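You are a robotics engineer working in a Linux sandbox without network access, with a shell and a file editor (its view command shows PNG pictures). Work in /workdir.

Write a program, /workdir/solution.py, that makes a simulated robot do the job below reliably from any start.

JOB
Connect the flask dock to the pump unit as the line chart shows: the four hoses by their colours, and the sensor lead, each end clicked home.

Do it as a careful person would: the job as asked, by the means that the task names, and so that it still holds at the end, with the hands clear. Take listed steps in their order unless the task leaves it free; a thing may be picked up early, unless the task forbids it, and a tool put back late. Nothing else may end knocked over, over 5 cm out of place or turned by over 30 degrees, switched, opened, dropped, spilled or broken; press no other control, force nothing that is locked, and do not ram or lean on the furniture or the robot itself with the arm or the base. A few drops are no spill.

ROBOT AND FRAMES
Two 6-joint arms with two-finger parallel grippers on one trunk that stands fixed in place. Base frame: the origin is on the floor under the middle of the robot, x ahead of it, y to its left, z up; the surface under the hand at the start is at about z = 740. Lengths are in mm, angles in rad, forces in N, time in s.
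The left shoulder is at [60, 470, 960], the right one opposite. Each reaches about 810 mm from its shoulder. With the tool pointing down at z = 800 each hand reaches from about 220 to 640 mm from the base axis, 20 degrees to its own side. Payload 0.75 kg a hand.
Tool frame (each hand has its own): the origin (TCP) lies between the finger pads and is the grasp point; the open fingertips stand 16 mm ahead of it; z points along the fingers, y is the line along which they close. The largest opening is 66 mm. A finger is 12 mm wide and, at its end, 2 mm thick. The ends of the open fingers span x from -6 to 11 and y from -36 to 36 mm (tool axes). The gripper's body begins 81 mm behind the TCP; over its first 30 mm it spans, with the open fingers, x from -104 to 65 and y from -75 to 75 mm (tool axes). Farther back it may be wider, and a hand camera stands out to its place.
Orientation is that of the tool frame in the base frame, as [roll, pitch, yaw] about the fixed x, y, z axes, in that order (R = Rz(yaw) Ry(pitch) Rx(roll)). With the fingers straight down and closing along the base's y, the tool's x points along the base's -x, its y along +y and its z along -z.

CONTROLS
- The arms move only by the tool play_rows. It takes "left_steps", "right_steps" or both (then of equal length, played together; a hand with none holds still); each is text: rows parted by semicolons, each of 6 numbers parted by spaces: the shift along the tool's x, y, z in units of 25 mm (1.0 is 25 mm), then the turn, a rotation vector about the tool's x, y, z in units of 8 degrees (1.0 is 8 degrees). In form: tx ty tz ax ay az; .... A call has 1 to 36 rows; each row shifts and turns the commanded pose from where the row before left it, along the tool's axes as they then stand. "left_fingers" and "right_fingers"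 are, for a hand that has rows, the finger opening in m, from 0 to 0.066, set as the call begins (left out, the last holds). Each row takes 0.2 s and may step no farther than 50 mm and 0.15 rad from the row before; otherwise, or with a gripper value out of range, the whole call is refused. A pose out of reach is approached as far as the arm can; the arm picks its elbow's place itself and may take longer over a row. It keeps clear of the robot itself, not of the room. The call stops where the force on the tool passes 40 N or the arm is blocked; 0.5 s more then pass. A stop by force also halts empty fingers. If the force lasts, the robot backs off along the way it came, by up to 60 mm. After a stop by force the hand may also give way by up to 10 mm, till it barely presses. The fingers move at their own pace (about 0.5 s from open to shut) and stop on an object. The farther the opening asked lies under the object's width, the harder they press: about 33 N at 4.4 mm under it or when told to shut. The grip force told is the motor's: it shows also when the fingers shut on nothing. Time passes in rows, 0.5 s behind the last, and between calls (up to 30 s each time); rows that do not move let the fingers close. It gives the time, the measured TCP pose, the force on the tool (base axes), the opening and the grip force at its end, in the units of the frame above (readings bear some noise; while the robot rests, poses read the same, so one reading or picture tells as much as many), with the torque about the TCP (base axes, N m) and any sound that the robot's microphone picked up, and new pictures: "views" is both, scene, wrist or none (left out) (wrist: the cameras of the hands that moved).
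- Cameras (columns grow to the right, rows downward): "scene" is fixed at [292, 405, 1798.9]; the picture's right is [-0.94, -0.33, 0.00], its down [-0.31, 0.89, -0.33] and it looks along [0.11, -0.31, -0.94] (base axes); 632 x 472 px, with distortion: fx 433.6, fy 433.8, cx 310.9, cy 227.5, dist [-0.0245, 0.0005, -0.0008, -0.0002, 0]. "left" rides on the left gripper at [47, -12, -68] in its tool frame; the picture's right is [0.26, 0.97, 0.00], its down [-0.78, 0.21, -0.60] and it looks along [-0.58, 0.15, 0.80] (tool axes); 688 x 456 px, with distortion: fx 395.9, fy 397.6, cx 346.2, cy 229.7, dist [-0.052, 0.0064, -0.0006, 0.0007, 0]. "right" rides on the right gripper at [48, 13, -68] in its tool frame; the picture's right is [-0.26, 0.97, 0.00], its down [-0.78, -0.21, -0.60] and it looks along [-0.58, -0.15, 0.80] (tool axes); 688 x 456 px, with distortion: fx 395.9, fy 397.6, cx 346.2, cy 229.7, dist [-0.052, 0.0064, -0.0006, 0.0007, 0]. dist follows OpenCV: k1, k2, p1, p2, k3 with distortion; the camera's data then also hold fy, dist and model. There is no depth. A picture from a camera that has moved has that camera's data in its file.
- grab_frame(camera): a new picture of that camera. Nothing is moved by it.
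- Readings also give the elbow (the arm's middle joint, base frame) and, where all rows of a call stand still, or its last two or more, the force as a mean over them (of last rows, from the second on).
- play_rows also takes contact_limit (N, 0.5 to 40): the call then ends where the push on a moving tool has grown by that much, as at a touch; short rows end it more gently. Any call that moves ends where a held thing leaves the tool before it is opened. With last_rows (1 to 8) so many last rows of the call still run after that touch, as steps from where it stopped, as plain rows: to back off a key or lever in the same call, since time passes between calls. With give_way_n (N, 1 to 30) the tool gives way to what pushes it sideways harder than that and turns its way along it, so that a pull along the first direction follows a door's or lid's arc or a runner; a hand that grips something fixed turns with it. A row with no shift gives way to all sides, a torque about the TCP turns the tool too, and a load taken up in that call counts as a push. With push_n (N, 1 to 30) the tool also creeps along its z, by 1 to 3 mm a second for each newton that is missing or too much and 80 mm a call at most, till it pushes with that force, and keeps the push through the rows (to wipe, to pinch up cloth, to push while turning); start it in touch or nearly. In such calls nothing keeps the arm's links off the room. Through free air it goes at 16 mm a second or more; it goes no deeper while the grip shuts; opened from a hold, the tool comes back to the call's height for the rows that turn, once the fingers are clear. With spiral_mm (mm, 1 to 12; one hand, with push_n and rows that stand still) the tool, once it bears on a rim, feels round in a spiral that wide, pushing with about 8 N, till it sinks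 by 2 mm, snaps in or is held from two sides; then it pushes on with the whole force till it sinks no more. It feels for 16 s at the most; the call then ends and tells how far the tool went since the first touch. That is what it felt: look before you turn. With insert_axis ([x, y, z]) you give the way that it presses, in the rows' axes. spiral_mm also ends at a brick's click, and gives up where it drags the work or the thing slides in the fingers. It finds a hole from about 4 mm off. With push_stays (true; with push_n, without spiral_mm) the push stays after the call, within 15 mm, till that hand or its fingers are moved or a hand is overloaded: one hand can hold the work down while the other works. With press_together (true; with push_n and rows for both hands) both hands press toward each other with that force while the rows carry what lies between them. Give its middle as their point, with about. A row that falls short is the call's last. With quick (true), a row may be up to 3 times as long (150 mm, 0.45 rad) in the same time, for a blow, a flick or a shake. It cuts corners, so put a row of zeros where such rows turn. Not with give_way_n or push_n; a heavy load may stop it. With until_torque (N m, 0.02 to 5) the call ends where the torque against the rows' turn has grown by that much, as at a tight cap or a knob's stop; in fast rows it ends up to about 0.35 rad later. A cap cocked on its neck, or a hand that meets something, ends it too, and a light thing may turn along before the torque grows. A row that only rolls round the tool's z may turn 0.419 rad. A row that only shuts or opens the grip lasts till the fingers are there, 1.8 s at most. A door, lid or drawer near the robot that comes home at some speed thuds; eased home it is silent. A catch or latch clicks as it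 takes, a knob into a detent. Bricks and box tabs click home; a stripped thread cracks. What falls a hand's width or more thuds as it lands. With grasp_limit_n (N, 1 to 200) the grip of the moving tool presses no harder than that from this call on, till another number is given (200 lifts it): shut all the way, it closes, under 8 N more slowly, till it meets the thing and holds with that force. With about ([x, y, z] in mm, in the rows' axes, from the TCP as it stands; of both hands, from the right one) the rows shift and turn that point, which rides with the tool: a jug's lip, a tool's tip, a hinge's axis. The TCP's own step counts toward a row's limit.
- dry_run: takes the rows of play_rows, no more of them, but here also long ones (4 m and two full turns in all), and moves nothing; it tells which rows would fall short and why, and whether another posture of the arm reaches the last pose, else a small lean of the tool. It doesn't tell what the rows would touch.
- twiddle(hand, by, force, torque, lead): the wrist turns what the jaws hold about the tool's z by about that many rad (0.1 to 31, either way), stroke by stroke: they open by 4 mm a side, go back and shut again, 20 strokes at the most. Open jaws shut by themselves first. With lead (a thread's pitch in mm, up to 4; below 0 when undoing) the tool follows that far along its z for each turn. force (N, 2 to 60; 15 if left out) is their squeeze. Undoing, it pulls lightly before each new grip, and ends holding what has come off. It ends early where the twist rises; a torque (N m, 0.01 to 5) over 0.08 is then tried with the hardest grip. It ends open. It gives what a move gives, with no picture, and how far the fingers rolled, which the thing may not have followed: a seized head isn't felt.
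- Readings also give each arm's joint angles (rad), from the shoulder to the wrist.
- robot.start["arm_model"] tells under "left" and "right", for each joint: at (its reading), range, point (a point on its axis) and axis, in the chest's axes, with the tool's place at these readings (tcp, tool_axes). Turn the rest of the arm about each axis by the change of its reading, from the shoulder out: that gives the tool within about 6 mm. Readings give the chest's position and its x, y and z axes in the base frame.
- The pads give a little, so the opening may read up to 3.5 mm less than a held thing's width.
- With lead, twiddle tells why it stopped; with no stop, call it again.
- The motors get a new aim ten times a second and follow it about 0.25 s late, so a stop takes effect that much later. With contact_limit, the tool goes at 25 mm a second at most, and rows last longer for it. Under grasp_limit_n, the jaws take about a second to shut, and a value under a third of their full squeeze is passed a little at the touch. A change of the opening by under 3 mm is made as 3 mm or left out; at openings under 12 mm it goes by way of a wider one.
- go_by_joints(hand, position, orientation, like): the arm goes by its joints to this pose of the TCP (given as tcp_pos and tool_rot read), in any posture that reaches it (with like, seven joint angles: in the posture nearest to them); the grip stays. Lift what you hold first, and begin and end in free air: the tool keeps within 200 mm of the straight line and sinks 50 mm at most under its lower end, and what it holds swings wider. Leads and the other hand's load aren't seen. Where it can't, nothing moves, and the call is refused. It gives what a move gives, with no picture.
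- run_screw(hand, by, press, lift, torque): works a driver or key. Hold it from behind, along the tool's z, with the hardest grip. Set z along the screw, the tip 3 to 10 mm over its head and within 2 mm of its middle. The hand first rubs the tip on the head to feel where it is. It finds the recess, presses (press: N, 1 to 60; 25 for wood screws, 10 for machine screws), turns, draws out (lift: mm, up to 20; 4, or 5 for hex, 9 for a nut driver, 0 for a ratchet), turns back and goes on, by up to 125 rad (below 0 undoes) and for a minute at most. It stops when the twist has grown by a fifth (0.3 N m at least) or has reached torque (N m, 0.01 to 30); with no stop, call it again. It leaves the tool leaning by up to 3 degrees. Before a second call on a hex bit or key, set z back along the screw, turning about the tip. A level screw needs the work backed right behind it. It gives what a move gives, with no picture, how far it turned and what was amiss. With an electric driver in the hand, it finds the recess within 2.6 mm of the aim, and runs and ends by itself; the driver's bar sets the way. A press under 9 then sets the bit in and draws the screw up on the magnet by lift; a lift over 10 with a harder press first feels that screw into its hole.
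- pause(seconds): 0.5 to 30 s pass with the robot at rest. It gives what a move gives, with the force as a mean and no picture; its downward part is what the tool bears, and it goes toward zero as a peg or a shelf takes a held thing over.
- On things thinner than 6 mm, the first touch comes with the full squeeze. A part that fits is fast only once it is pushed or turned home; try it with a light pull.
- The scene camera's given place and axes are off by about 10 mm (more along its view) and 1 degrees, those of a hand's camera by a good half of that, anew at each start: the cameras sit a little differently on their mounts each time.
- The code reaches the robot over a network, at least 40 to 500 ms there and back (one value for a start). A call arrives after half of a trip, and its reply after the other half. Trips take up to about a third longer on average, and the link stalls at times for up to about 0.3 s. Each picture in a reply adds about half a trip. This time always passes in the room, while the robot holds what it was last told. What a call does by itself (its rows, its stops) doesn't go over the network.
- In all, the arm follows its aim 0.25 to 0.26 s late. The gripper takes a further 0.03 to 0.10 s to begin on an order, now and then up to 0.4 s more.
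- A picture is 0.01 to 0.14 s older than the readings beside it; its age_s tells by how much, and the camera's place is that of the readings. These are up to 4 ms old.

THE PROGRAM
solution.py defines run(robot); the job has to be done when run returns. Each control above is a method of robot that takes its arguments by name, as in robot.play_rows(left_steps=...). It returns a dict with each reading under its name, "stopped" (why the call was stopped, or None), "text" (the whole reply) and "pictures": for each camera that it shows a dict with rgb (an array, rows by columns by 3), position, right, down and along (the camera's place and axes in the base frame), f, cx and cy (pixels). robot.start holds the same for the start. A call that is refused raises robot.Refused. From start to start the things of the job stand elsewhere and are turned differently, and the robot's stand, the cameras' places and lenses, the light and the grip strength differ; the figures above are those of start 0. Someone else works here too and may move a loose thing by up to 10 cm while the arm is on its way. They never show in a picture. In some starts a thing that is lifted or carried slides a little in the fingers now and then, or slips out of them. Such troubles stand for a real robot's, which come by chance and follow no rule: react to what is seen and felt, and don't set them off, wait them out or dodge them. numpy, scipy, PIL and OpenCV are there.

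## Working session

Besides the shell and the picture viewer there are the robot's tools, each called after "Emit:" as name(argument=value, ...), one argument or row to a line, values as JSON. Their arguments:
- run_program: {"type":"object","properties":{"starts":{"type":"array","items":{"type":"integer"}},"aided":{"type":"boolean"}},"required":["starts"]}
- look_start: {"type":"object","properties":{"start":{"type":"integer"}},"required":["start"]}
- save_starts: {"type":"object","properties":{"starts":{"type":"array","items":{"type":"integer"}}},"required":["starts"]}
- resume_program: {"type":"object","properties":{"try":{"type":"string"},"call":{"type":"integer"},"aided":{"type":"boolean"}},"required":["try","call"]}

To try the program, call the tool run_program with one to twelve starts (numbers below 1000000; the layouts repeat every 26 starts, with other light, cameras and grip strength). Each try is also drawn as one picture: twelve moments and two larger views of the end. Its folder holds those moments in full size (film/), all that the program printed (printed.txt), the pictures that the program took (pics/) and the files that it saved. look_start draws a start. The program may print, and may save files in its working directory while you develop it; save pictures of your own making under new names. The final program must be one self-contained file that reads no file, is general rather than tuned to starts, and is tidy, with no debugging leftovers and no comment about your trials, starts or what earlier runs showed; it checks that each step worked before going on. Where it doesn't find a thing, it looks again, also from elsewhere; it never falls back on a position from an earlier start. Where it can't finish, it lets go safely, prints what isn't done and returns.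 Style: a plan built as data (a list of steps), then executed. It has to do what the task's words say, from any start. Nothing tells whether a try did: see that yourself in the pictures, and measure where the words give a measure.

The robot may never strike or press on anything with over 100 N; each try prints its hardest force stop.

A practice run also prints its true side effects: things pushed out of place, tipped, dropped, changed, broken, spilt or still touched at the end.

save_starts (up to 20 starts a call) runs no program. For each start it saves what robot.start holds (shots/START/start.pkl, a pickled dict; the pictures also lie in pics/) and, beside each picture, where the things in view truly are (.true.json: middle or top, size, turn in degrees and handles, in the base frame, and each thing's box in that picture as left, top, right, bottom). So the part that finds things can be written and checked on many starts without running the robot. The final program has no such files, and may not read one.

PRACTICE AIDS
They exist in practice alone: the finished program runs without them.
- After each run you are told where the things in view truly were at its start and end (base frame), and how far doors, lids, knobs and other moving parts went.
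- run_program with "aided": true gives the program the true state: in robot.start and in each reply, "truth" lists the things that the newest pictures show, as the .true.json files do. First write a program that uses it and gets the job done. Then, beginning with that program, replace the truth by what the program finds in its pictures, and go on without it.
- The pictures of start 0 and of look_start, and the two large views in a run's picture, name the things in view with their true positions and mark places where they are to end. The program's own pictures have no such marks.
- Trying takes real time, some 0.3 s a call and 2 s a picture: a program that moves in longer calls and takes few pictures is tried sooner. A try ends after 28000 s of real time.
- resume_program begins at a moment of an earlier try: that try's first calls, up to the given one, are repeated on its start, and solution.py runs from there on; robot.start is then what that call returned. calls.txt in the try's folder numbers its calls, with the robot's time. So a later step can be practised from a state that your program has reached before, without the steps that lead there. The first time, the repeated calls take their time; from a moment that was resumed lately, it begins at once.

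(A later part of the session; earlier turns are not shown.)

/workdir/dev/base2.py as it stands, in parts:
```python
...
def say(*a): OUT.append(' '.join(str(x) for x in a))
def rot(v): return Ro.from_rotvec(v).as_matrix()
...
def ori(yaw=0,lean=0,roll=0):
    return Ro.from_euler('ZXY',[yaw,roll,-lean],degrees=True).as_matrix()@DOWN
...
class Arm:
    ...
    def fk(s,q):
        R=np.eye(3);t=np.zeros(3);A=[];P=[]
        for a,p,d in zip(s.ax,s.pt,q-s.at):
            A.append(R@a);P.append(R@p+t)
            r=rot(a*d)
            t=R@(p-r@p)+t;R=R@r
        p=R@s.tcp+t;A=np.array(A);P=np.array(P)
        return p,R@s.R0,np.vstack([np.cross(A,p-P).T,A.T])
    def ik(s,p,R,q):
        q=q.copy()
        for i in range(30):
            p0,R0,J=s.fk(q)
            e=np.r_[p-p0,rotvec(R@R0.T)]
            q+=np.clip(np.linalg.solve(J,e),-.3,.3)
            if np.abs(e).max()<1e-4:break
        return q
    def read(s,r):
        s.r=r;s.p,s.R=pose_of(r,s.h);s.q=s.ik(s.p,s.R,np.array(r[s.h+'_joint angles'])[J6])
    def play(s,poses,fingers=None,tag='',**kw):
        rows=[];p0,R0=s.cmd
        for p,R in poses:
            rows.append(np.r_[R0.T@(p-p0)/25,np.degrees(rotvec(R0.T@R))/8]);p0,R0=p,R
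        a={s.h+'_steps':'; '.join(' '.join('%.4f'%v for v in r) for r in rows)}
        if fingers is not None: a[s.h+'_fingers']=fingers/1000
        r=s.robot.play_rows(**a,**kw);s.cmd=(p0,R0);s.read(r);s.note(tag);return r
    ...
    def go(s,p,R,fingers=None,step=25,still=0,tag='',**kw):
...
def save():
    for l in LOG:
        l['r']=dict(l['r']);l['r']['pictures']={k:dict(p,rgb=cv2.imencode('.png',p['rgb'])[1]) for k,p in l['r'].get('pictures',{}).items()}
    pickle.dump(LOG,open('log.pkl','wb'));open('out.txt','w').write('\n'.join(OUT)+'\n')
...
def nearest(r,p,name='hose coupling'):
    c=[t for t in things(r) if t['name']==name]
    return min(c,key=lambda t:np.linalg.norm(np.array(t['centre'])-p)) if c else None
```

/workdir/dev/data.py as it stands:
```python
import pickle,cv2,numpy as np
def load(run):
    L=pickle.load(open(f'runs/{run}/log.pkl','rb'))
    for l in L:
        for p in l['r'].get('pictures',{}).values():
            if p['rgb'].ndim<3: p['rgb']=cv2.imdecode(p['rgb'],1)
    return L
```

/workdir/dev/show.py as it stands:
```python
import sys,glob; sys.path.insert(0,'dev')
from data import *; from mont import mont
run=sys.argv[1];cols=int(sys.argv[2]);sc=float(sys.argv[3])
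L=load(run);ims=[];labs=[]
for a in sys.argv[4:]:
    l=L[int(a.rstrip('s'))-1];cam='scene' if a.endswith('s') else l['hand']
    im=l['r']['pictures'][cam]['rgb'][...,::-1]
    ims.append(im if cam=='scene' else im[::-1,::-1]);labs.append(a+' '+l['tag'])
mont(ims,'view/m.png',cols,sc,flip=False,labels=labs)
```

View /workdir/view/m.png

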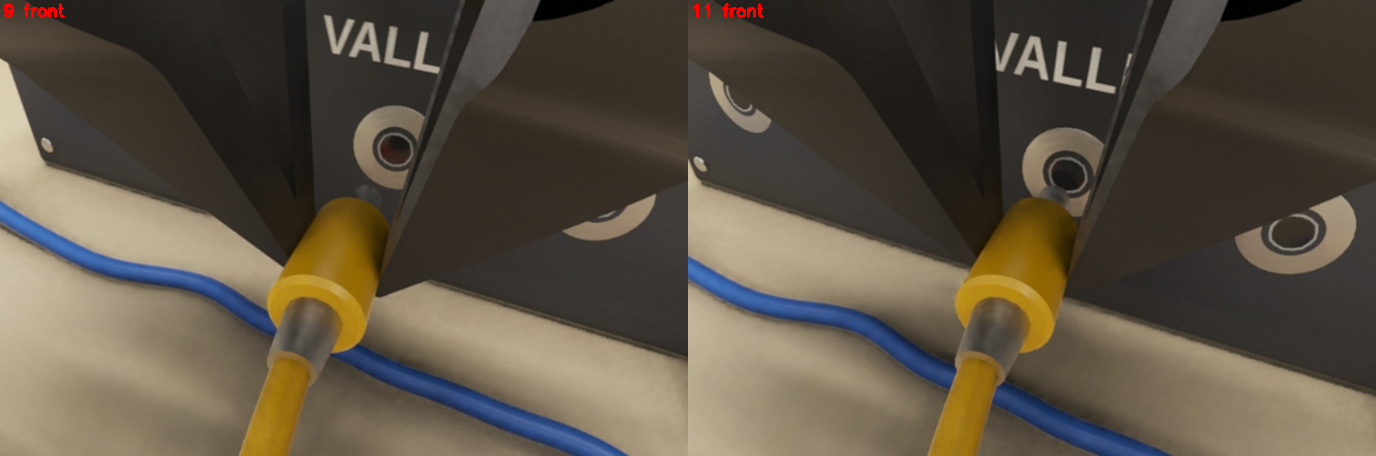

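```bash
cd /workdir; cat > dev/exp1.py <<'EOF'

K=np.array([155,250,370,82,184,50.])
def run(robot):
    try:
        a=Arm(robot,'left');b=Arm(robot,'right')
        b.go([330,-400,1050],ori(0))
        c=np.array([301,256,748.]);R=ori(88,21)
        g=np.array([1,0,12.])
        a.go(c+[0,0,80]-R@g,R,fingers=30,tag='hover')
        a.go(c+[0,0,25]-R@g,R,tag='low')
        a.go(c+[0,0,0]-R@g,R,step=5,tag='touch')
        a.play([a.cmd]*5,fingers=0,tag='shut')
        a.go(a.p+[0,0,80],R,tag='lift')
        R=ori(0,23)
        a.go([420,150,830],R,tag='carry')
        a.go([440,144,795],R,views='wrist',tag='stand');t=nearest(a.r,a.p);say(t)
        for x in (465,472,478):
            a.go(a.p+np.array([x,150,786])-t['centre'],R,step=10,views='wrist',tag='front');t=nearest(a.r,a.p);say(t)
        p0=a.p.copy();qc=a.ik(*a.cmd,a.q);q0=a.q.copy();R0=a.R
        for k in range(1,8):
            a.go(p0+[2*k,0,0],R0,tag='in',views='wrist');say(nearest(a.r,a.p))
            if a.r['left_ft_force'][0]<-12:break
        qc=a.ik(*a.cmd,a.q);J=a.fk(a.q)[2];tip=a.R@np.array([1,0,12.])+[27,0,0]
        for F in range(3,34,3):
            f=np.array([F,0,0.]);tau=J.T@np.r_[f,np.cross(tip,f)]/1000
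            a.play([a.fk(qc+tau/K)[:2]]*2,tag='push%d'%F,views='wrist');say(nearest(a.r,a.p));say(a.r['text'][-300:] if 'lick' in a.r['text'] else '')
            if a.r['left_ft_force'][0]<-33:break
        a.play([a.fk(qc)[:2]]*2,tag='relax',views='wrist');say(nearest(a.r,a.p))
        a.play([a.cmd]*3,fingers=30,tag='open',views='wrist');say(nearest(a.r,a.p))
        a.go(a.p+[-30,0,60],R,tag='away',views='wrist');say(nearest(a.r,a.p))
    finally: save()
EOF
cat dev/base2.py dev/exp1.py > solution.py
```

```text
(no output)
```

Emit:
run_program(
  starts=[1],
  aided=true,
)

```text
start 1: the program ran to its end; ended at 56 s after 32 calls; force stops 0; side effects: none; picture: runs/011_start1/film.png
truly, at the start (base frame, mm): red hose middle [439.0, 114.0, 743.0]; hose coupling middle [401.0, 408.0, 748.0], turned 6.0 degrees; hose coupling middle [479.0, -180.0, 748.0], turned 4.0 degrees; green hose middle [296.0, 80.0, 743.0]; hose coupling middle [349.0, 372.0, 748.0], turned 177.0 degrees; hose coupling middle [238.0, -211.0, 748.0], turned -46.0 degrees; blue hose middle [448.0, 17.0, 745.0]; hose coupling middle [476.0, 312.0, 748.0], turned 177.0 degrees; hose coupling middle [430.0, -278.0, 748.0], turned -1.0 degrees; yellow hose middle [297.0, -40.0, 745.0]; hose coupling middle [301.0, 256.0, 748.0], turned 178.0 degrees; hose coupling middle [300.0, -337.0, 748.0], turned 0.0 degrees; sensor lead middle [460.0, -118.0, 744.0]; sensor plug middle [460.0, -352.0, 747.0], turned -180.0 degrees
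truly, at the end (base frame, mm): red hose middle [439.0, 114.0, 743.0]; hose coupling middle [401.0, 408.0, 748.0], turned 6.0 degrees; hose coupling middle [479.0, -180.0, 748.0], turned 4.0 degrees; green hose middle [296.0, 80.0, 743.0]; hose coupling middle [349.0, 372.0, 748.0], turned 169.0 degrees; hose coupling middle [238.0, -211.0, 748.0], turned -11.0 degrees; blue hose middle [448.0, 17.0, 745.0]; hose coupling middle [476.0, 312.0, 748.0], turned 177.0 degrees; hose coupling middle [430.0, -278.0, 748.0], turned -1.0 degrees; yellow hose middle [331.0, -51.0, 752.0]; hose coupling middle [494.0, 149.0, 785.0], turned 96.0 degrees; hose coupling middle [299.0, -337.0, 749.0], turned -175.0 degrees; sensor lead middle [460.0, -118.0, 744.0]; sensor plug middle [460.0, -352.0, 747.0], turned -180.0 degrees; line chart middle [772.0, -113.0, 918.0], turned -89.0 degrees
```

```bash
cd /workdir; cat runs/011_start1/out.txt | cut -c1-300 | grep -v miss | tail -n +12 | sed "s/{'name': 'hose coupling', //; s/'size': \[17.0, 17.0, 54.0\], //"; python dev/show.py 011_start1 2 1 11 18 30 32 2>&1 | tail -1
```

```text
10 front t 24.6 p [472.4 142.  798. ] cmd-p [ 1.4  1.9 -4.4] lag [  1 -14   9  13  -9 -11] F [-4.5, 5.1, 0.8] op 15.2 33.2  
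'centre': [473.0, 150.0, 785.0], 'yaw': 99.0, 'tilt': 89, 'foot_top_z': [775.0, 796.0]}
11 front t 26.1 p [477.7 142.  798.3] cmd-p [ 1.9  2.5 -3.7] lag [  3 -10   4  10  -2  -6] F [-5.2, 4.7, -0.4] op 15.2 33.5  
'centre': [478.0, 151.0, 786.0], 'yaw': 97.0, 'tilt': 89, 'foot_top_z': [775.0, 796.0]}
12 in t 27.6 p [479.5 141.6 798.6] cmd-p [ 1.6  2.5 -4.6] lag [  4 -13   7   2  -6   0] F [-4.3, 3.6, 0.3] op 15.2 33.4  
'centre': [480.0, 150.0, 786.0], 'yaw': 97.0, 'tilt': 90, 'foot_top_z': [776.0, 796.0]}
13 in t 28.9 p [481.1 141.2 799. ] cmd-p [ 2.   2.9 -5. ] lag [  7 -13   7  -2  -4   5] F [-5.3, 5.1, 1.4] op 15.2 33.1  
'centre': [482.0, 150.0, 786.0], 'yaw': 97.0, 'tilt': 90, 'foot_top_z': [776.0, 797.0]}
14 in t 30.2 p [483.  141.  798.8] cmd-p [ 2.4  2.7 -4.7] lag [  7 -12   5   1   1   2] F [-5.1, 3.9, 1.3] op 15.2 33.1  
'centre': [483.0, 150.0, 786.0], 'yaw': 97.0, 'tilt': 90, 'foot_top_z': [776.0, 796.0]}
15 in t 31.6 p [484.1 140.6 798.3] cmd-p [ 3.6  1.6 -4.2] lag [  6 -13   7   8   7   0] F [-5.5, 3.9, 1.4] op 15.2 32.7  
'centre': [484.0, 149.0, 786.0], 'yaw': 98.0, 'tilt': 89, 'foot_top_z': [775.0, 796.0]}
16 in t 33.2 p [485.1 139.9 798.1] cmd-p [ 4.5  4.6 -4. ] lag [ 10 -11   5  12   2   2] F [-5.4, 3.5, 0.0] op 15.2 33.0  
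'centre': [485.0, 148.0, 785.0], 'yaw': 98.0, 'tilt': 89, 'foot_top_z': [775.0, 796.0]}
17 in t 34.6 p [487.3 139.6 797.9] cmd-p [ 4.8  2.4 -3.6] lag [  8 -12   8  11   7   2] F [-7.6, 2.1, 5.0] op 15.2 33.2  
'centre': [487.0, 148.0, 785.0], 'yaw': 98.0, 'tilt': 89, 'foot_top_z': [775.0, 796.0]}
18 in t 36.0 p [488.  140.  797.7] cmd-p [ 7.   5.3 -3.1] lag [ 12 -12   8  20   5  -2] F [-11.6, 4.3, 3.7] op 15.2 32.7  
'centre': [488.0, 148.0, 785.0], 'yaw': 99.0, 'tilt': 89, 'foot_top_z': [775.0, 796.0]}
19 push3 t 37.3 p [488.7 139.9 797.8] cmd-p [ 9.7  7.5 -1.5] lag [19 -8  6 20  9  0] F [-8.7, 0.9, 1.3] op 15.2 33.2  
'centre': [489.0, 148.0, 785.0], 'yaw': 98.0, 'tilt': 89, 'foot_top_z': [775.0, 796.0]}

20 push6 t 38.7 p [489.2 140.1 797.9] cmd-p [12.6  9.4  0.1] lag [24 -7  8 26  9 -6] F [-12.7, 2.5, 1.2] op 15.2 33.5  
'centre': [489.0, 148.0, 785.0], 'yaw': 98.0, 'tilt': 89, 'foot_top_z': [775.0, 796.0]}

21 push9 t 40.2 p [491.  140.  797.8] cmd-p [14.1 11.6  2. ] lag [29 -3  7 24  8 -4] F [-10.5, 0.2, -0.6] op 15.2 33.1  
'centre': [491.0, 148.0, 785.0], 'yaw': 96.0, 'tilt': 89, 'foot_top_z': [775.0, 796.0]}

22 push12 t 41.5 p [492.3 140.1 798.1] cmd-p [16.2 13.7  3.4] lag [34  0  5 27 10 -8] F [-13.6, 0.6, -0.7] op 15.2 33.0  
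'centre': [493.0, 149.0, 785.0], 'yaw': 96.0, 'tilt': 89, 'foot_top_z': [775.0, 796.0]}

23 push15 t 42.9 p [492.5 140.1 798.1] cmd-p [19.3 15.9  5.2] lag [40  2  7 31 12 -9] F [-14.5, 0.9, -2.4] op 15.2 32.8  
'centre': [493.0, 149.0, 785.0], 'yaw': 96.0, 'tilt': 89, 'foot_top_z': [775.0, 796.0]}

24 push18 t 44.2 p [492.6 140.2 798.1] cmd-p [22.5 18.1  6.9] lag [ 46   3  10  36  11 -11] F [-15.1, -3.0, -1.7] op 15.2 32.9  
'centre': [493.0, 149.0, 785.0], 'yaw': 96.0, 'tilt': 89, 'foot_top_z': [775.0, 796.0]}

25 push21 t 45.6 p [492.8 140.5 798. ] cmd-p [25.6 20.1  8.8] lag [ 51   4  13  41  12 -11] F [-17.0, -4.5, -4.0] op 15.2 32.8  
'centre': [493.0, 149.0, 785.0], 'yaw': 96.0, 'tilt': 89, 'foot_top_z': [775.0, 796.0]}

26 push24 t 47.0 p [493.1 140.7 798. ] cmd-p [28.6 22.2 10.6] lag [ 57   6  15  45  13 -14] F [-21.2, -3.1, -3.8] op 15.2 32.7  
'centre': [493.0, 149.0, 785.0], 'yaw': 96.0, 'tilt': 89, 'foot_top_z': [775.0, 796.0]}

27 push27 t 48.3 p [493.1 140.8 798. ] cmd-p [31.8 24.4 12.4] lag [ 63   7  18  50  13 -17] F [-23.3, -4.5, -3.8] op 15.2 33.1  
'centre': [493.0, 149.0, 785.0], 'yaw': 96.0, 'tilt': 89, 'foot_top_z': [775.0, 796.0]}

28 push30 t 49.7 p [493.3 140.8 798.1] cmd-p [34.9 26.8 14.1] lag [ 69   9  20  54  15 -18] F [-24.3, -4.8, -3.8] op 15.2 32.9  
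'centre': [493.0, 149.0, 785.0], 'yaw': 96.0, 'tilt': 89, 'foot_top_z': [775.0, 796.0]}

29 push33 t 51.0 p [493.5 140.8 798. ] cmd-p [37.9 29.2 16. ] lag [ 75  11  21  59  17 -18] F [-27.1, -1.1, -3.9] op 15.2 33.3  
'centre': [494.0, 149.0, 785.0], 'yaw': 96.0, 'tilt': 89, 'foot_top_z': [775.0, 796.0]}

30 relax t 52.4 p [493.3 140.4 797.9] cmd-p [ 1.7  4.9 -3.3] lag [  7  -5  -4   9   1 -10] F [0.6, -1.9, 1.2] op 15.2 32.6  
'centre': [494.0, 149.0, 785.0], 'yaw': 96.0, 'tilt': 89, 'foot_top_z': [775.0, 796.0]}
31 open t 54.1 p [494.3 141.2 798. ] cmd-p [ 0.7  4.1 -3.4] lag [  4  -5  -5  12   0 -10] F [1.8, -1.1, 0.8] op 30.2 0.0  
'centre': [494.0, 149.0, 785.0], 'yaw': 96.0, 'tilt': 89, 'foot_top_z': [775.0, 796.0]}
32 away t 55.9 p [464.8 141.6 858.8] cmd-p [-0.9  0.1 12.2] lag [-1 28 -5 -5 -8  6] F [4.0, -4.1, -2.3] op 30.2 0.1  
'centre': [494.0, 149.0, 785.0], 'yaw': 96.0, 'tilt': 89, 'foot_top_z': [775.0, 796.0]}
```

View /workdir/view/m.png

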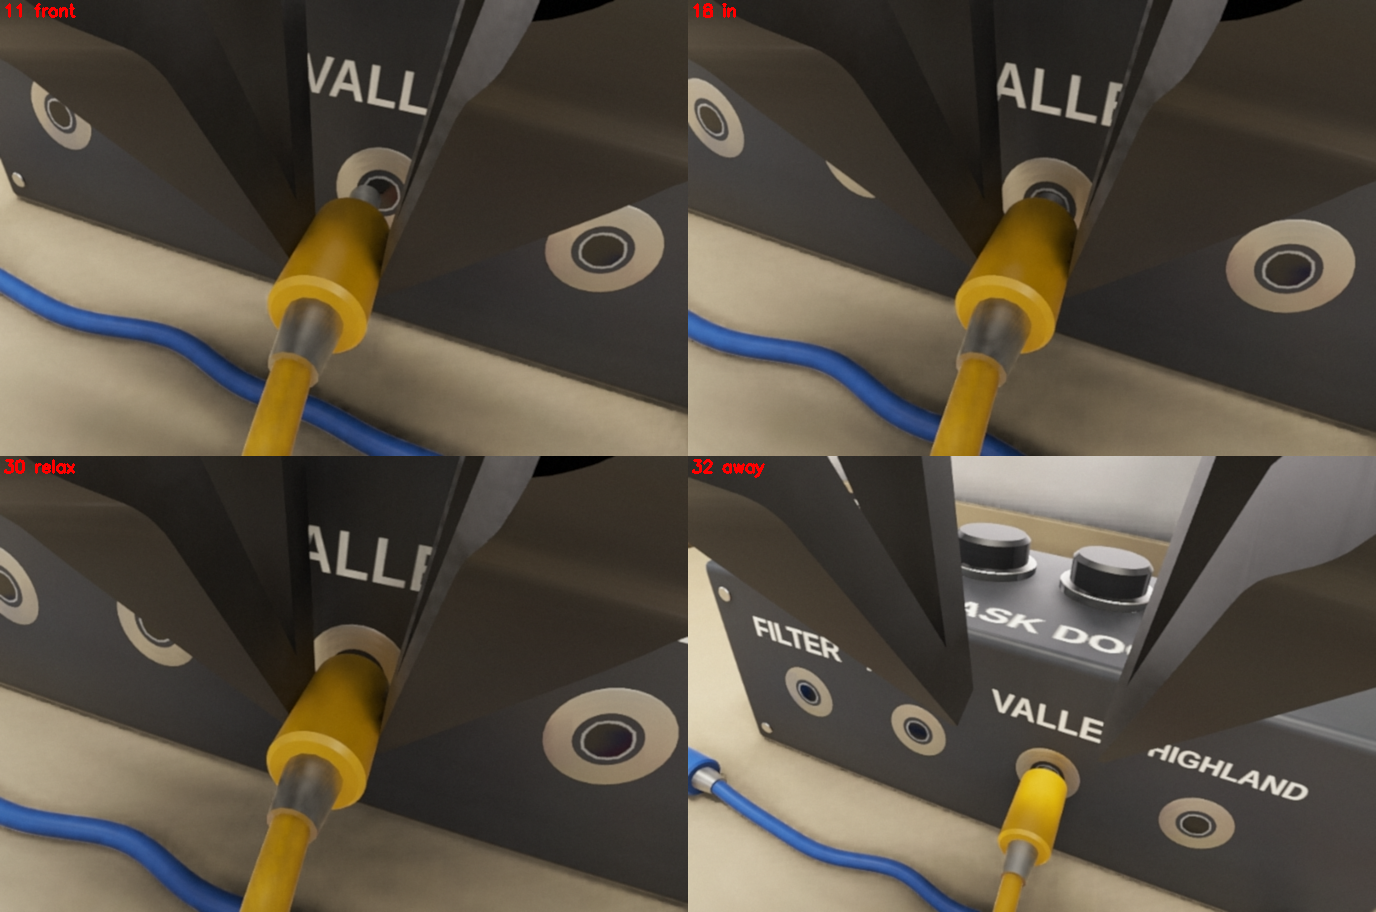

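```bash
cd /workdir; python - <<'EOF'
import sys; sys.path.insert(0,'dev')
from data import *
L=load('011_start1')
for i in (20,21,22,28): 
    print(L[i]['r']['text'][:1500]);print(list(L[i]['r'].keys()));print()
import cv2
im=L[31]['r']['pictures']['left']['rgb'][::-1,::-1,::-1]
im2=L[29]['r']['pictures']['left']['rgb'][::-1,::-1,::-1]
cv2.imwrite('view/m.png',np.hstack([cv2.resize(np.ascontiguousarray(im[270:440,280:450]),None,fx=4,fy=4,interpolation=cv2.INTER_CUBIC),cv2.resize(np.ascontiguousarray(im2[140:310,260:430]),None,fx=4,fy=4,interpolation=cv2.INTER_CUBIC)]))
EOF
```

```text
clock: 40.2
left_tcp_pos: [491.0, 140.0, 797.8]
left_tool_rot: [3.126, 0.401, 3.123]
left_ft_force: [-10.5, 0.2, -0.6]
left_moment: [0.07, 0.24, 0.05]
left_opening: 15.2
left_grip_force: 33.1
left_joint angles: [0.754, 0.695, 0.0, 1.482, -0.429, 0.717, 1.03]
left_elbow: [233.0, 306.9, 1152.9]
right_tcp_pos: [327.9, -400.0, 1049.1]
right_tool_rot: [3.133, -0.002, 3.141]
right_ft_force: [4.2, 1.9, 2.2]
right_moment: [-0.05, 0.14, -0.01]
right_opening: 65.9
right_grip_force: 0.1
right_joint angles: [0.248, -0.269, 0.0, 1.894, 0.01, 1.518, 0.248]
right_elbow: [38.0, -476.0, 1265.0]
left joints allow a turn about the tool's z of: [4.014, -1.92]
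chest position: [-0.1, -0.1, 960.0]
chest axes: [[1.0, 0.0, 0.0001], [0.0, 1.0, 0.0001], [-0.0001, -0.0001, 1.0]]
['stopped', 'text', 'clock', 'left_tcp_pos', 'left_tool_rot', 'left_ft_force', 'left_moment', 'left_opening', 'left_grip_force', 'left_joint angles', 'left_elbow', 'right_tcp_pos', 'right_tool_rot', 'right_ft_force', 'right_moment', 'right_opening', 'right_grip_force', 'right_joint angles', 'right_elbow', "left joints allow a turn about the tool's z of", 'chest position', 'chest axes', 'truth', 'pictures']

clock: 41.5
left_tcp_pos: [492.3, 140.1, 798.1]
left_tool_rot: [3.124, 0.403, 3.119]
left_ft_force: [-13.6, 0.6, -0.7]
left_moment: [0.01, 0.1, -0.06]
left_opening: 15.2
left_grip_force: 33.0
left_joint angles: [0.752, 0.696, 0.0, 1.478, -0.428, 0.717, 1.023]
left_elbow: [233.9, 307.0, 1152.1]
right_tcp_pos: [327.9, -400.0, 1049.1]
right_tool_rot: [3.133, -0.002, 3.141]
right_ft_force: [4.7, 1.4, 1.7]
right_moment: [-0.08, 0.14, -0.01]
right_opening: 65.9
right_grip_force: 0.2
right_joint angles: [0.248, -0.269, 0.0, 1.894, 0.01, 1.518, 0.248]
right_elbow: [38.0, -476.0, 1265.0]
left joints allow a turn about the tool's z of: [4.014, -1.92]
chest position: [-0.1, -0.1, 960.0]
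chest axes: [[1.0, 0.0, 0.0001], [0.0, 1.0, 0.0001], [-0.0001, -0.0001, 1.0]]
['stopped', 'text', 'clock', 'left_tcp_pos', 'left_tool_rot', 'left_ft_force', 'left_moment', 'left_opening', 'left_grip_force', 'left_joint angles', 'left_elbow', 'right_tcp_pos', 'right_tool_rot', 'right_ft_force', 'right_moment', 'right_opening', 'right_grip_force', 'right_joint angles', 'right_elbow', "left joints allow a turn about the tool's z of", 'chest position', 'chest axes', 'truth', 'pictures']

clock: 42.9
left_tcp_pos: [492.5, 140.1, 798.1]
left_tool_rot: [3.124, 0.403, 3.119]
left_ft_force: [-14.5, 0.9, -2.4]
left_moment: [-0.06, 0.15, -0.08]
left_opening: 15.2
left_grip_force: 32.8
left_joint angles: [0.752, 0.696, 0.0, 1.478, -0.428, 0.717, 1.021]
left_elbow: [233.9, 307.0, 1152.1]
right_tcp_pos: [327.9, -400.0, 1049.1]
right_tool_rot: [3.133, -0.002, 3.141]
right_ft_force: [5.0, 0.8, 1.2]
right_moment: [-0.09, 0.16, 0.01]
right_opening: 65.9
right_grip_force: 0.0
right_joint angles: [0.248, -0.269, 0.0, 1.894, 0.01, 1.518, 0.248]
right_elbow: [38.0, -476.0, 1265.0]
left joints allow a turn about the tool's z of: [4.014, -1.92]
chest position: [-0.1, -0.1, 960.0]
chest axes: [[1.0, 0.0, 0.0002], [0.0, 1.0, 0.0001], [-0.0002, -0.0001, 1.0]]
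['stopped', 'text', 'clock', 'left_tcp_pos', 'left_tool_rot', 'left_ft_force', 'left_moment', 'left_opening', 'left_grip_force', 'left_joint angles', 'left_elbow', 'right_tcp_pos', 'right_tool_rot', 'right_ft_force', 'right_moment', 'right_opening', 'right_grip_force', 'right_joint angles', 'right_elbow', "left joints allow a turn about the tool's z of", 'chest position', 'chest axes', 'truth', 'pictures']

clock: 51.0
left_tcp_pos: [493.5, 140.8, 798.0]
left_tool_rot: [3.126, 0.403, 3.115]
left_ft_force: [-27.1, -1.1, -3.9]
left_moment: [0.05, 0.25, -0.11]
left_opening: 15.2
left_grip_force: 33.3
left_joint angles: [0.749, 0.696, 0.0, 1.478, -0.424, 0.716, 1.012]
left_elbow: [234.0, 308.0, 1152.0]
right_tcp_pos: [327.9, -400.0, 1049.1]
right_tool_rot: [3.133, -0.002, 3.141]
right_ft_force: [4.1, 1.9, 3.1]
right_moment: [-0.09, 0.15, -0.01]
right_opening: 65.9
right_grip_force: 0.1
right_joint angles: [0.248, -0.269, 0.0, 1.894, 0.01, 1.518, 0.248]
right_elbow: [38.0, -476.0, 1265.0]
left joints allow a turn about the tool's z of: [4.014, -1.92]
chest position: [-0.4, -0.0, 960.0]
chest axes: [[1.0, 0.0, 0.0004], [0.0, 1.0, 0.0], [-0.0004, 0.0, 1.0]]
['stopped', 'text', 'clock', 'left_tcp_pos', 'left_tool_rot', 'left_ft_force', 'left_moment', 'left_opening', 'left_grip_force', 'left_joint angles', 'left_elbow', 'right_tcp_pos', 'right_tool_rot', 'right_ft_force', 'right_moment', 'right_opening', 'right_grip_force', 'right_joint angles', 'right_elbow', "left joints allow a turn about the tool's z of", 'chest position', 'chest axes', 'truth', 'pictures']
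```

View /workdir/view/m.png

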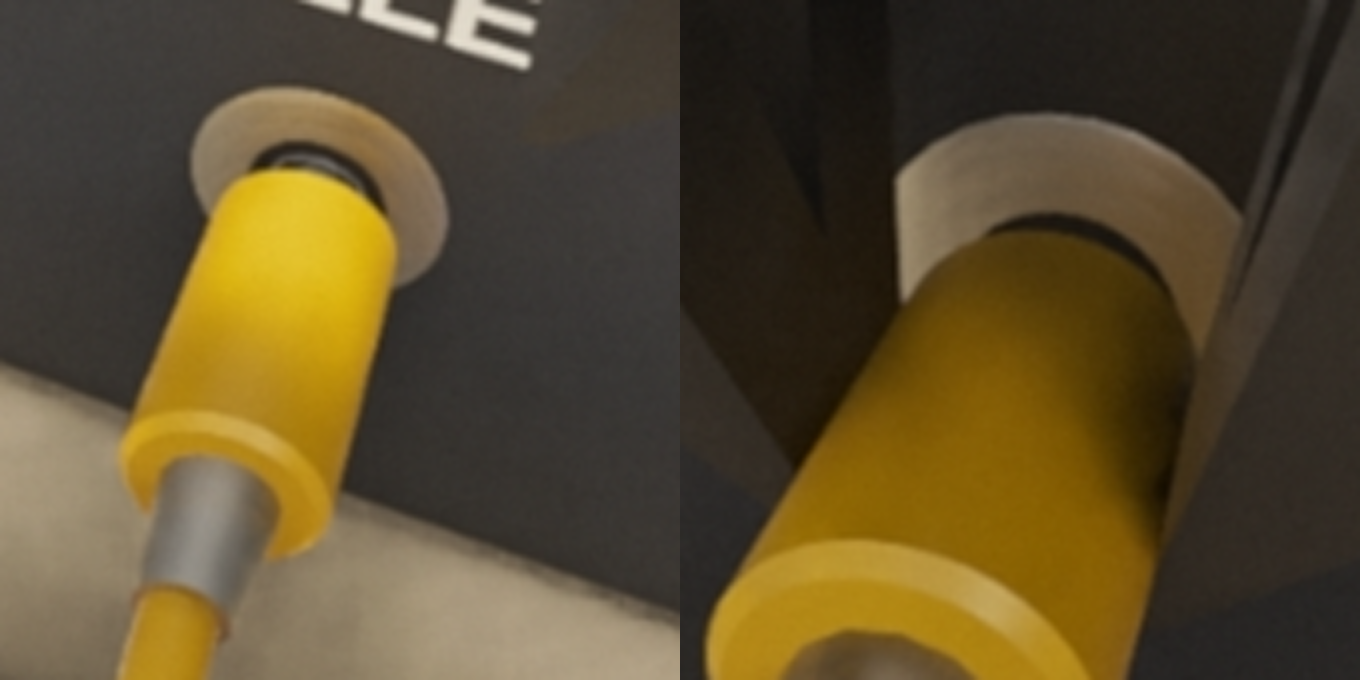

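```bash
cd /workdir; python - <<'EOF'
s=open('dev/exp1.py').read()
i=s.index("        for F in range(3,34,3)")
s=s[:i]+'''        for F in (5,10,15,20,25,30,34,38,42,45,48,51):
            f=np.array([F,0,0.]);tau=J.T@np.r_[f,np.cross(tip,f)]/1000
            a.play([a.fk(qc+tau/K)[:2]]*2,tag='push%d'%F,views='wrist');say(nearest(a.r,a.p))
            if a.r['left_ft_force'][0]<-37 or a.r['stopped']:break
        a.play([a.fk(qc+tau/K/2)[:2],a.fk(qc)[:2]],tag='relax',views='wrist');say(nearest(a.r,a.p))
        for F in (5,10,15,20,25,30,34):
            f=np.array([-F,0,0.]);tau=J.T@np.r_[f,np.cross(tip,f)]/1000
            a.play([a.fk(qc+tau/K)[:2]]*2,tag='pull%d'%F,views='wrist');say(nearest(a.r,a.p))
            if a.p[0]<475:break
    finally: save()
'''
open('dev/exp2.py','w').write(s)
EOF
cat dev/base2.py dev/exp2.py > solution.py
```

```text
(no output)
```

Emit:
run_program(
  starts=[1],
  aided=true,
)

```text
start 1: the program ran to its end; ended at 59 s after 35 calls; force stops 0; side effects: line valley a is still touched; picture: runs/012_start1/film.png
truly, at the start (base frame, mm): red hose middle [439.0, 114.0, 743.0]; hose coupling middle [401.0, 408.0, 748.0], turned 6.0 degrees; hose coupling middle [479.0, -180.0, 748.0], turned 4.0 degrees; green hose middle [296.0, 80.0, 743.0]; hose coupling middle [349.0, 372.0, 748.0], turned 177.0 degrees; hose coupling middle [238.0, -211.0, 748.0], turned -46.0 degrees; blue hose middle [448.0, 17.0, 745.0]; hose coupling middle [476.0, 312.0, 748.0], turned 177.0 degrees; hose coupling middle [430.0, -278.0, 748.0], turned -1.0 degrees; yellow hose middle [297.0, -40.0, 745.0]; hose coupling middle [301.0, 256.0, 748.0], turned 178.0 degrees; hose coupling middle [300.0, -337.0, 748.0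], turned 0.0 degrees; sensor lead middle [460.0, -118.0, 744.0]; sensor plug middle [460.0, -352.0, 747.0], turned -180.0 degrees
truly, at the end (base frame, mm): red hose middle [439.0, 114.0, 743.0]; hose coupling middle [401.0, 408.0, 748.0], turned 6.0 degrees; hose coupling middle [479.0, -180.0, 748.0], turned 4.0 degrees; green hose middle [296.0, 80.0, 743.0]; hose coupling middle [349.0, 372.0, 748.0], turned 169.0 degrees; hose coupling middle [238.0, -211.0, 748.0], turned -11.0 degrees; blue hose middle [448.0, 17.0, 745.0]; hose coupling middle [476.0, 312.0, 748.0], turned 177.0 degrees; hose coupling middle [430.0, -278.0, 748.0], turned -1.0 degrees; yellow hose middle [332.0, -51.0, 752.0]; hose coupling middle [495.0, 149.0, 785.0], turned 93.0 degrees; hose coupling middle [299.0, -337.0, 749.0], turned -175.0 degrees; sensor lead middle [460.0, -118.0, 744.0]; sensor plug middle [460.0, -352.0, 747.0], turned -180.0 degrees; line chart middle [772.0, -113.0, 918.0], turned -89.0 degrees
```

```bash
cd /workdir; cat runs/012_start1/out.txt | cut -c1-300 | grep -v miss | tail -n +26 | sed "s/{'name': 'hose coupling', //; s/'size': \[17.0, 17.0, 54.0\], //"
```

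```text
17 in t 34.2 p [487.2 139.6 797.7] cmd-p [ 4.9  2.2 -3.2] lag [  7 -11   6  14   9  -2] F [-11.4, 6.6, 3.4] op 15.2 32.9  
'centre': [487.0, 148.0, 785.0], 'yaw': 99.0, 'tilt': 89, 'foot_top_z': [775.0, 796.0]}
18 in t 35.6 p [488.2 139.7 797.8] cmd-p [ 7.5  4.  -3. ] lag [ 11 -13   9  21   9  -8] F [-13.7, 8.4, 5.4] op 15.2 32.7  
'centre': [488.0, 148.0, 785.0], 'yaw': 99.0, 'tilt': 89, 'foot_top_z': [775.0, 796.0]}
19 push5 t 37.0 p [489.7 139.9 797.7] cmd-p [11.7  7.3 -0. ] lag [21 -8 10 23 10 -3] F [-12.6, 4.8, 1.7] op 15.2 33.2  
'centre': [490.0, 148.0, 785.0], 'yaw': 98.0, 'tilt': 89, 'foot_top_z': [775.0, 796.0]}
20 push10 t 38.3 p [491.1 139.9 798. ] cmd-p [15.9 10.8  2.6] lag [30 -5 12 28 10 -9] F [-12.7, 1.1, 0.2] op 15.2 33.0  
'centre': [492.0, 148.0, 785.0], 'yaw': 97.0, 'tilt': 89, 'foot_top_z': [775.0, 796.0]}
21 push15 t 39.7 p [491.3 139.9 797.9] cmd-p [21.2 14.5  5.6] lag [40 -2 14 35 14 -8] F [-21.2, 3.2, 1.4] op 15.2 33.0  
'centre': [492.0, 148.0, 785.0], 'yaw': 97.0, 'tilt': 89, 'foot_top_z': [775.0, 796.0]}
22 push20 t 41.1 p [491.3 139.9 797.9] cmd-p [26.7 18.3  8.5] lag [51  1 18 42 16 -8] F [-24.4, 1.4, 1.2] op 15.2 32.7  
'centre': [492.0, 148.0, 785.0], 'yaw': 97.0, 'tilt': 89, 'foot_top_z': [775.0, 796.0]}
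23 push25 t 42.4 p [491.5 140.1 797.9] cmd-p [32.  21.9 11.5] lag [ 61   4  20  48  20 -10] F [-24.5, -0.6, -0.2] op 15.2 33.7  
'centre': [492.0, 148.0, 785.0], 'yaw': 97.0, 'tilt': 90, 'foot_top_z': [775.0, 796.0]}
24 push30 t 43.8 p [492.9 140.4 797.7] cmd-p [36.  25.6 14.7] lag [70  7 24 51 17 -9] F [-27.4, -0.3, -2.8] op 15.2 32.9  
'centre': [493.0, 149.0, 785.0], 'yaw': 95.0, 'tilt': 90, 'foot_top_z': [775.0, 795.0]}
25 push34 t 45.1 p [493.3 140.4 797.7] cmd-p [39.9 28.8 17.1] lag [ 78  10  26  57  20 -11] F [-30.6, 0.3, -2.0] op 15.2 33.0  
'centre': [494.0, 149.0, 785.0], 'yaw': 95.0, 'tilt': 90, 'foot_top_z': [775.0, 795.0]}
26 push38 t 46.5 p [493.9 140.8 797.8] cmd-p [43.6 31.6 19.5] lag [ 85  12  28  61  21 -11] F [-33.2, -3.7, -3.4] op 15.2 32.9  
'centre': [494.0, 149.0, 785.0], 'yaw': 94.0, 'tilt': 90, 'foot_top_z': [775.0, 795.0]}
27 push42 t 47.9 p [494.5 140.9 797.6] cmd-p [47.2 34.9 22.1] lag [ 93  15  31  64  22 -13] F [-38.8, 1.4, -3.8] op 15.4 33.3  
'centre': [495.0, 149.0, 785.0], 'yaw': 94.0, 'tilt': 90, 'foot_top_z': [775.0, 795.0]}
28 relax t 49.2 p [494.6 140.2 797.5] cmd-p [ 1.1  3.5 -2.7] lag [  4  -4  -4  11   3 -14] F [-5.8, 2.3, 10.1] op 15.4 32.7  
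'centre': [495.0, 149.0, 785.0], 'yaw': 94.0, 'tilt': 90, 'foot_top_z': [775.0, 795.0]}
29 pull5 t 50.6 p [494.5 140.1 797.5] cmd-p [-4.5  0.2 -5.6] lag [-5 -7 -6 -3 -2 -8] F [1.2, 2.0, 9.1] op 15.4 32.9  
'centre': [495.0, 149.0, 785.0], 'yaw': 93.0, 'tilt': 90, 'foot_top_z': [775.0, 795.0]}
30 pull10 t 51.9 p [494.4 140.  797.5] cmd-p [-10.1  -3.1  -8.4] lag [-14  -8 -11 -16  -1  -1] F [5.6, 1.8, 6.0] op 15.4 32.8  
'centre': [495.0, 149.0, 785.0], 'yaw': 93.0, 'tilt': 90, 'foot_top_z': [775.0, 795.0]}
31 pull15 t 53.3 p [494.3 139.9 797.6] cmd-p [-15.8  -6.2 -11.3] lag [-25 -12 -13 -22  -6  -3] F [11.2, 3.0, 7.8] op 15.4 33.4  
'centre': [495.0, 149.0, 785.0], 'yaw': 93.0, 'tilt': 90, 'foot_top_z': [775.0, 795.0]}
32 pull20 t 54.6 p [494.3 139.9 797.5] cmd-p [-21.6  -9.3 -14. ] lag [-35 -14 -16 -28  -9  -3] F [13.3, 3.8, 8.1] op 15.4 33.2  
'centre': [495.0, 149.0, 785.0], 'yaw': 93.0, 'tilt': 90, 'foot_top_z': [775.0, 795.0]}
33 pull25 t 56.0 p [494.3 139.8 797.5] cmd-p [-27.4 -12.3 -16.8] lag [-46 -16 -20 -35 -12  -3] F [18.4, 2.0, 8.8] op 15.4 32.5  
'centre': [495.0, 149.0, 785.0], 'yaw': 93.0, 'tilt': 90, 'foot_top_z': [775.0, 795.0]}
34 pull30 t 57.3 p [494.2 139.8 797.5] cmd-p [-33.2 -15.2 -19.5] lag [-56 -19 -23 -42 -15  -3] F [20.9, 2.5, 8.5] op 15.4 32.8  
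'centre': [495.0, 149.0, 785.0], 'yaw': 93.0, 'tilt': 90, 'foot_top_z': [775.0, 795.0]}
35 pull34 t 58.7 p [494.1 139.8 797.5] cmd-p [-37.8 -17.5 -21.7] lag [-65 -21 -27 -44 -16  -6] F [26.7, 1.9, 7.1] op 15.2 32.7  
'centre': [495.0, 149.0, 785.0], 'yaw': 93.0, 'tilt': 90, 'foot_top_z': [775.0, 795.0]}
```

```bash
cd /workdir; python - <<'EOF'
s=open('dev/exp1.py').read()
i=s.index("        qc=a.ik(*a.cmd,a.q);J=")
s=s[:i]+'''        qc=a.ik(*a.cmd,a.q);J=a.fk(a.q)[2];tip=a.R@np.array([1,0,12.])+[24,0,0]
        p1,R1=a.p.copy(),a.R.copy();off=qc-a.q
        def cmd(F,yaw,pitch):
            r=rot(np.radians([0,pitch,yaw]));q=a.ik(p1+tip-r@tip,r@R1,a.q)
            f=np.array([F,0,0.]);tau=J.T@np.r_[f,np.cross(tip,f)]/1000
            return a.fk(q+off+tau/K)[:2]
        for F,y,p in [(5,0,0),(10,0,0),(14,0,0)]+[(14,-y,0) for y in range(1,8)]+[(14,y,0) for y in range(-6,4)]+[(20,-3,0),(25,-3,0),(12,-3,0),(0,-3,0),(-5,-3,0),(-10,-3,0),(-15,-3,0),(-20,-3,0),(-25,-3,0),(-30,-3,0)]:
            a.play([cmd(F,y,p)]*2,tag='push%d,%d'%(F,y),views='wrist');say(nearest(a.r,a.p))
            if a.r['stopped'] or a.p[0]<475:break
    finally: save()
'''
open('dev/exp2.py','w').write(s)
EOF
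cat dev/base2.py dev/exp2.py > solution.py
```

```text
(no output)
```

Emit:
run_program(
  starts=[1],
  aided=true,
)

```text
start 1: the program ran to its end; ended at 77 s after 48 calls; force stops 0; side effects: line valley a is still touched; line valley a does not stay where it was left; picture: runs/013_start1/film.png
truly, at the start (base frame, mm): red hose middle [439.0, 114.0, 743.0]; hose coupling middle [401.0, 408.0, 748.0], turned 6.0 degrees; hose coupling middle [479.0, -180.0, 748.0], turned 4.0 degrees; green hose middle [296.0, 80.0, 743.0]; hose coupling middle [349.0, 372.0, 748.0], turned 177.0 degrees; hose coupling middle [238.0, -211.0, 748.0], turned -46.0 degrees; blue hose middle [448.0, 17.0, 745.0]; hose coupling middle [476.0, 312.0, 748.0], turned 177.0 degrees; hose coupling middle [430.0, -278.0, 748.0], turned -1.0 degrees; yellow hose middle [297.0, -40.0, 745.0]; hose coupling middle [301.0, 256.0, 748.0], turned 178.0 degrees; hose coupling middle [300.0, -337.0, 748.0], turned 0.0 degrees; sensor lead middle [460.0, -118.0, 744.0]; sensor plug middle [460.0, -352.0, 747.0], turned -180.0 degrees
truly, at the end (base frame, mm): red hose middle [439.0, 114.0, 743.0]; hose coupling middle [401.0, 408.0, 748.0], turned 6.0 degrees; hose coupling middle [479.0, -180.0, 748.0], turned 4.0 degrees; green hose middle [296.0, 80.0, 743.0]; hose coupling middle [349.0, 372.0, 748.0], turned 169.0 degrees; hose coupling middle [238.0, -211.0, 748.0], turned -11.0 degrees; blue hose middle [448.0, 17.0, 745.0]; hose coupling middle [476.0, 312.0, 748.0], turned 177.0 degrees; hose coupling middle [430.0, -278.0, 748.0], turned -1.0 degrees; yellow hose middle [333.0, -46.0, 751.0]; hose coupling middle [495.0, 150.0, 784.0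], turned 85.0 degrees; hose coupling middle [297.0, -332.0, 749.0], turned -177.0 degrees; sensor lead middle [460.0, -118.0, 744.0]; sensor plug middle [460.0, -352.0, 747.0], turned -180.0 degrees; line chart middle [772.0, -113.0, 918.0], turned -89.0 degrees
```

```bash
cd /workdir; cat runs/013_start1/out.txt | cut -c1-300 | grep -v miss | tail -n +26 | sed "s/{'name': 'hose coupling', //; s/'size': \[17.0, 17.0, 54.0\], //; s/cmd-p.*F \[/F [/" | paste - -
```

```text
17 in t 34.1 p [486.5 139.7 797.8] F [-9.9, 5.2, 3.1] op 15.2 32.9  	'centre': [487.0, 148.0, 785.0], 'yaw': 97.0, 'tilt': 89, 'foot_top_z': [775.0, 795.0]}
18 in t 35.4 p [487.3 139.9 797.9] F [-11.7, 7.1, 7.0] op 15.2 32.7  	'centre': [488.0, 148.0, 785.0], 'yaw': 97.0, 'tilt': 89, 'foot_top_z': [775.0, 796.0]}
19 push5,0 t 36.8 p [489.2 140.2 798. ] F [-11.8, 4.2, 1.9] op 15.2 33.2  	'centre': [490.0, 148.0, 785.0], 'yaw': 97.0, 'tilt': 89, 'foot_top_z': [775.0, 796.0]}
20 push10,0 t 38.1 p [491.7 140.2 798.2] F [-12.7, 1.1, 0.3] op 15.2 33.0  	'centre': [493.0, 148.0, 785.0], 'yaw': 95.0, 'tilt': 90, 'foot_top_z': [775.0, 795.0]}
21 push14,0 t 39.5 p [492.1 140.2 798.1] F [-15.7, -1.2, 0.4] op 15.2 33.0  	'centre': [493.0, 148.0, 785.0], 'yaw': 95.0, 'tilt': 90, 'foot_top_z': [775.0, 795.0]}
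22 push14,-1 t 41.0 p [492.9 140.2 798. ] F [-13.9, -0.5, 3.2] op 15.2 33.0  	'centre': [494.0, 149.0, 785.0], 'yaw': 94.0, 'tilt': 90, 'foot_top_z': [775.0, 795.0]}
23 push14,-2 t 42.3 p [493.4 140.5 798.1] F [-13.3, -1.1, 3.8] op 15.2 32.5  	'centre': [494.0, 149.0, 785.0], 'yaw': 93.0, 'tilt': 90, 'foot_top_z': [775.0, 795.0]}
24 push14,-3 t 43.6 p [493.8 140.8 797.6] F [-15.4, -1.4, 10.4] op 15.2 32.8  	'centre': [495.0, 149.0, 785.0], 'yaw': 88.0, 'tilt': 91, 'foot_top_z': [774.0, 795.0]}
25 push14,-4 t 45.0 p [494.1 141.4 797. ] F [-13.6, -2.7, 9.4] op 15.2 32.8  	'centre': [495.0, 150.0, 784.0], 'yaw': 85.0, 'tilt': 91, 'foot_top_z': [774.0, 795.0]}
26 push14,-5 t 46.3 p [494.3 141.8 796.9] F [-13.6, -2.1, 8.6] op 15.2 32.9  	'centre': [495.0, 150.0, 784.0], 'yaw': 83.0, 'tilt': 91, 'foot_top_z': [774.0, 795.0]}
27 push14,-6 t 47.7 p [494.2 141.9 796.9] F [-12.8, -1.1, 9.4] op 15.2 33.2  	'centre': [495.0, 150.0, 784.0], 'yaw': 81.0, 'tilt': 92, 'foot_top_z': [773.0, 795.0]}
28 push14,-7 t 49.1 p [494.5 142.2 796.9] F [-12.8, -2.2, 10.3] op 15.2 32.5  	'centre': [495.0, 150.0, 784.0], 'yaw': 79.0, 'tilt': 92, 'foot_top_z': [773.0, 795.0]}
29 push14,-6 t 50.5 p [494.5 142.2 796.9] F [-14.3, -1.5, 9.2] op 15.2 33.0  	'centre': [495.0, 150.0, 784.0], 'yaw': 79.0, 'tilt': 92, 'foot_top_z': [773.0, 795.0]}
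30 push14,-5 t 51.9 p [494.5 142.1 796.9] F [-15.4, -1.1, 5.8] op 15.2 33.0  	'centre': [495.0, 150.0, 784.0], 'yaw': 79.0, 'tilt': 92, 'foot_top_z': [773.0, 795.0]}
31 push14,-4 t 53.3 p [494.3 141.9 797. ] F [-11.6, -2.1, -2.8] op 15.2 33.1  	'centre': [495.0, 150.0, 784.0], 'yaw': 80.0, 'tilt': 92, 'foot_top_z': [773.0, 795.0]}
32 push14,-3 t 54.6 p [494.1 141.6 797.1] F [-11.0, -1.1, -4.3] op 15.2 33.1  	'centre': [495.0, 150.0, 784.0], 'yaw': 81.0, 'tilt': 92, 'foot_top_z': [773.0, 795.0]}
33 push14,-2 t 56.0 p [494.2 141.4 797.3] F [-13.7, -1.0, -3.6] op 15.2 32.9  	'centre': [495.0, 150.0, 784.0], 'yaw': 82.0, 'tilt': 92, 'foot_top_z': [773.0, 795.0]}
34 push14,-1 t 57.3 p [494.4 141.2 797.4] F [-12.2, -0.4, -4.6] op 15.2 32.7  	'centre': [495.0, 149.0, 784.0], 'yaw': 85.0, 'tilt': 91, 'foot_top_z': [774.0, 795.0]}
35 push14,0 t 58.7 p [494.4 140.9 797.5] F [-12.6, -1.1, -4.4] op 15.2 33.3  	'centre': [495.0, 149.0, 785.0], 'yaw': 86.0, 'tilt': 91, 'foot_top_z': [774.0, 795.0]}
36 push14,1 t 60.0 p [494.5 140.7 797.6] F [-12.9, 0.7, -1.5] op 15.4 33.2  	'centre': [495.0, 149.0, 785.0], 'yaw': 88.0, 'tilt': 91, 'foot_top_z': [774.0, 795.0]}
37 push14,2 t 61.4 p [494.7 140.5 797.7] F [-13.5, 0.9, -1.7] op 15.4 33.3  	'centre': [495.0, 149.0, 785.0], 'yaw': 90.0, 'tilt': 91, 'foot_top_z': [774.0, 795.0]}
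38 push14,3 t 62.7 p [494.9 140.5 797.8] F [-14.5, 2.9, -1.0] op 15.6 32.8  	'centre': [495.0, 149.0, 785.0], 'yaw': 91.0, 'tilt': 90, 'foot_top_z': [775.0, 795.0]}
39 push20,-3 t 64.1 p [496.6 141.4 797.3] F [-12.9, -5.6, 5.4] op 15.4 32.7  	'centre': [497.0, 150.0, 785.0], 'yaw': 86.0, 'tilt': 91, 'foot_top_z': [774.0, 795.0]}
40 push25,-3 t 65.5 p [498.5 141.6 797.4] F [-13.8, -6.8, -1.0] op 15.4 33.1  {'heard': 'snap'}	'centre': [499.0, 150.0, 785.0], 'yaw': 85.0, 'tilt': 91, 'foot_top_z': [774.0, 795.0]}
41 push12,-3 t 66.8 p [498.5 141.4 797.2] F [-6.8, -2.2, 7.3] op 15.4 33.2  	'centre': [499.0, 150.0, 785.0], 'yaw': 84.0, 'tilt': 91, 'foot_top_z': [774.0, 795.0]}
42 push0,-3 t 68.2 p [498.3 141.3 797.2] F [6.4, -4.0, 5.4] op 15.4 33.1  	'centre': [499.0, 150.0, 785.0], 'yaw': 85.0, 'tilt': 91, 'foot_top_z': [774.0, 795.0]}
43 push-5,-3 t 69.5 p [498.2 141.2 797.2] F [8.0, -2.2, 5.2] op 15.4 32.8  	'centre': [499.0, 150.0, 784.0], 'yaw': 84.0, 'tilt': 91, 'foot_top_z': [774.0, 795.0]}
44 push-10,-3 t 70.9 p [498.2 141.1 797.2] F [12.7, -1.4, 5.4] op 15.4 33.0  	'centre': [499.0, 150.0, 784.0], 'yaw': 84.0, 'tilt': 91, 'foot_top_z': [774.0, 795.0]}
45 push-15,-3 t 72.3 p [498.  141.1 797.3] F [21.0, -4.3, 4.3] op 15.4 32.9  	'centre': [499.0, 150.0, 784.0], 'yaw': 84.0, 'tilt': 91, 'foot_top_z': [774.0, 795.0]}
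46 push-20,-3 t 73.7 p [497.1 141.  797.3] F [19.4, 1.9, 4.6] op 15.4 33.4  	'centre': [498.0, 150.0, 784.0], 'yaw': 84.0, 'tilt': 91, 'foot_top_z': [774.0, 795.0]}
47 push-25,-3 t 75.0 p [496.7 140.9 797.3] F [26.5, -1.3, 5.9] op 15.4 33.0  	'centre': [497.0, 150.0, 784.0], 'yaw': 84.0, 'tilt': 91, 'foot_top_z': [774.0, 795.0]}
48 push-30,-3 t 76.3 p [495.1 140.8 797.5] F [24.8, 3.3, 7.4] op 15.2 33.4  	'centre': [496.0, 150.0, 784.0], 'yaw': 85.0, 'tilt': 91, 'foot_top_z': [774.0, 795.0]}
```

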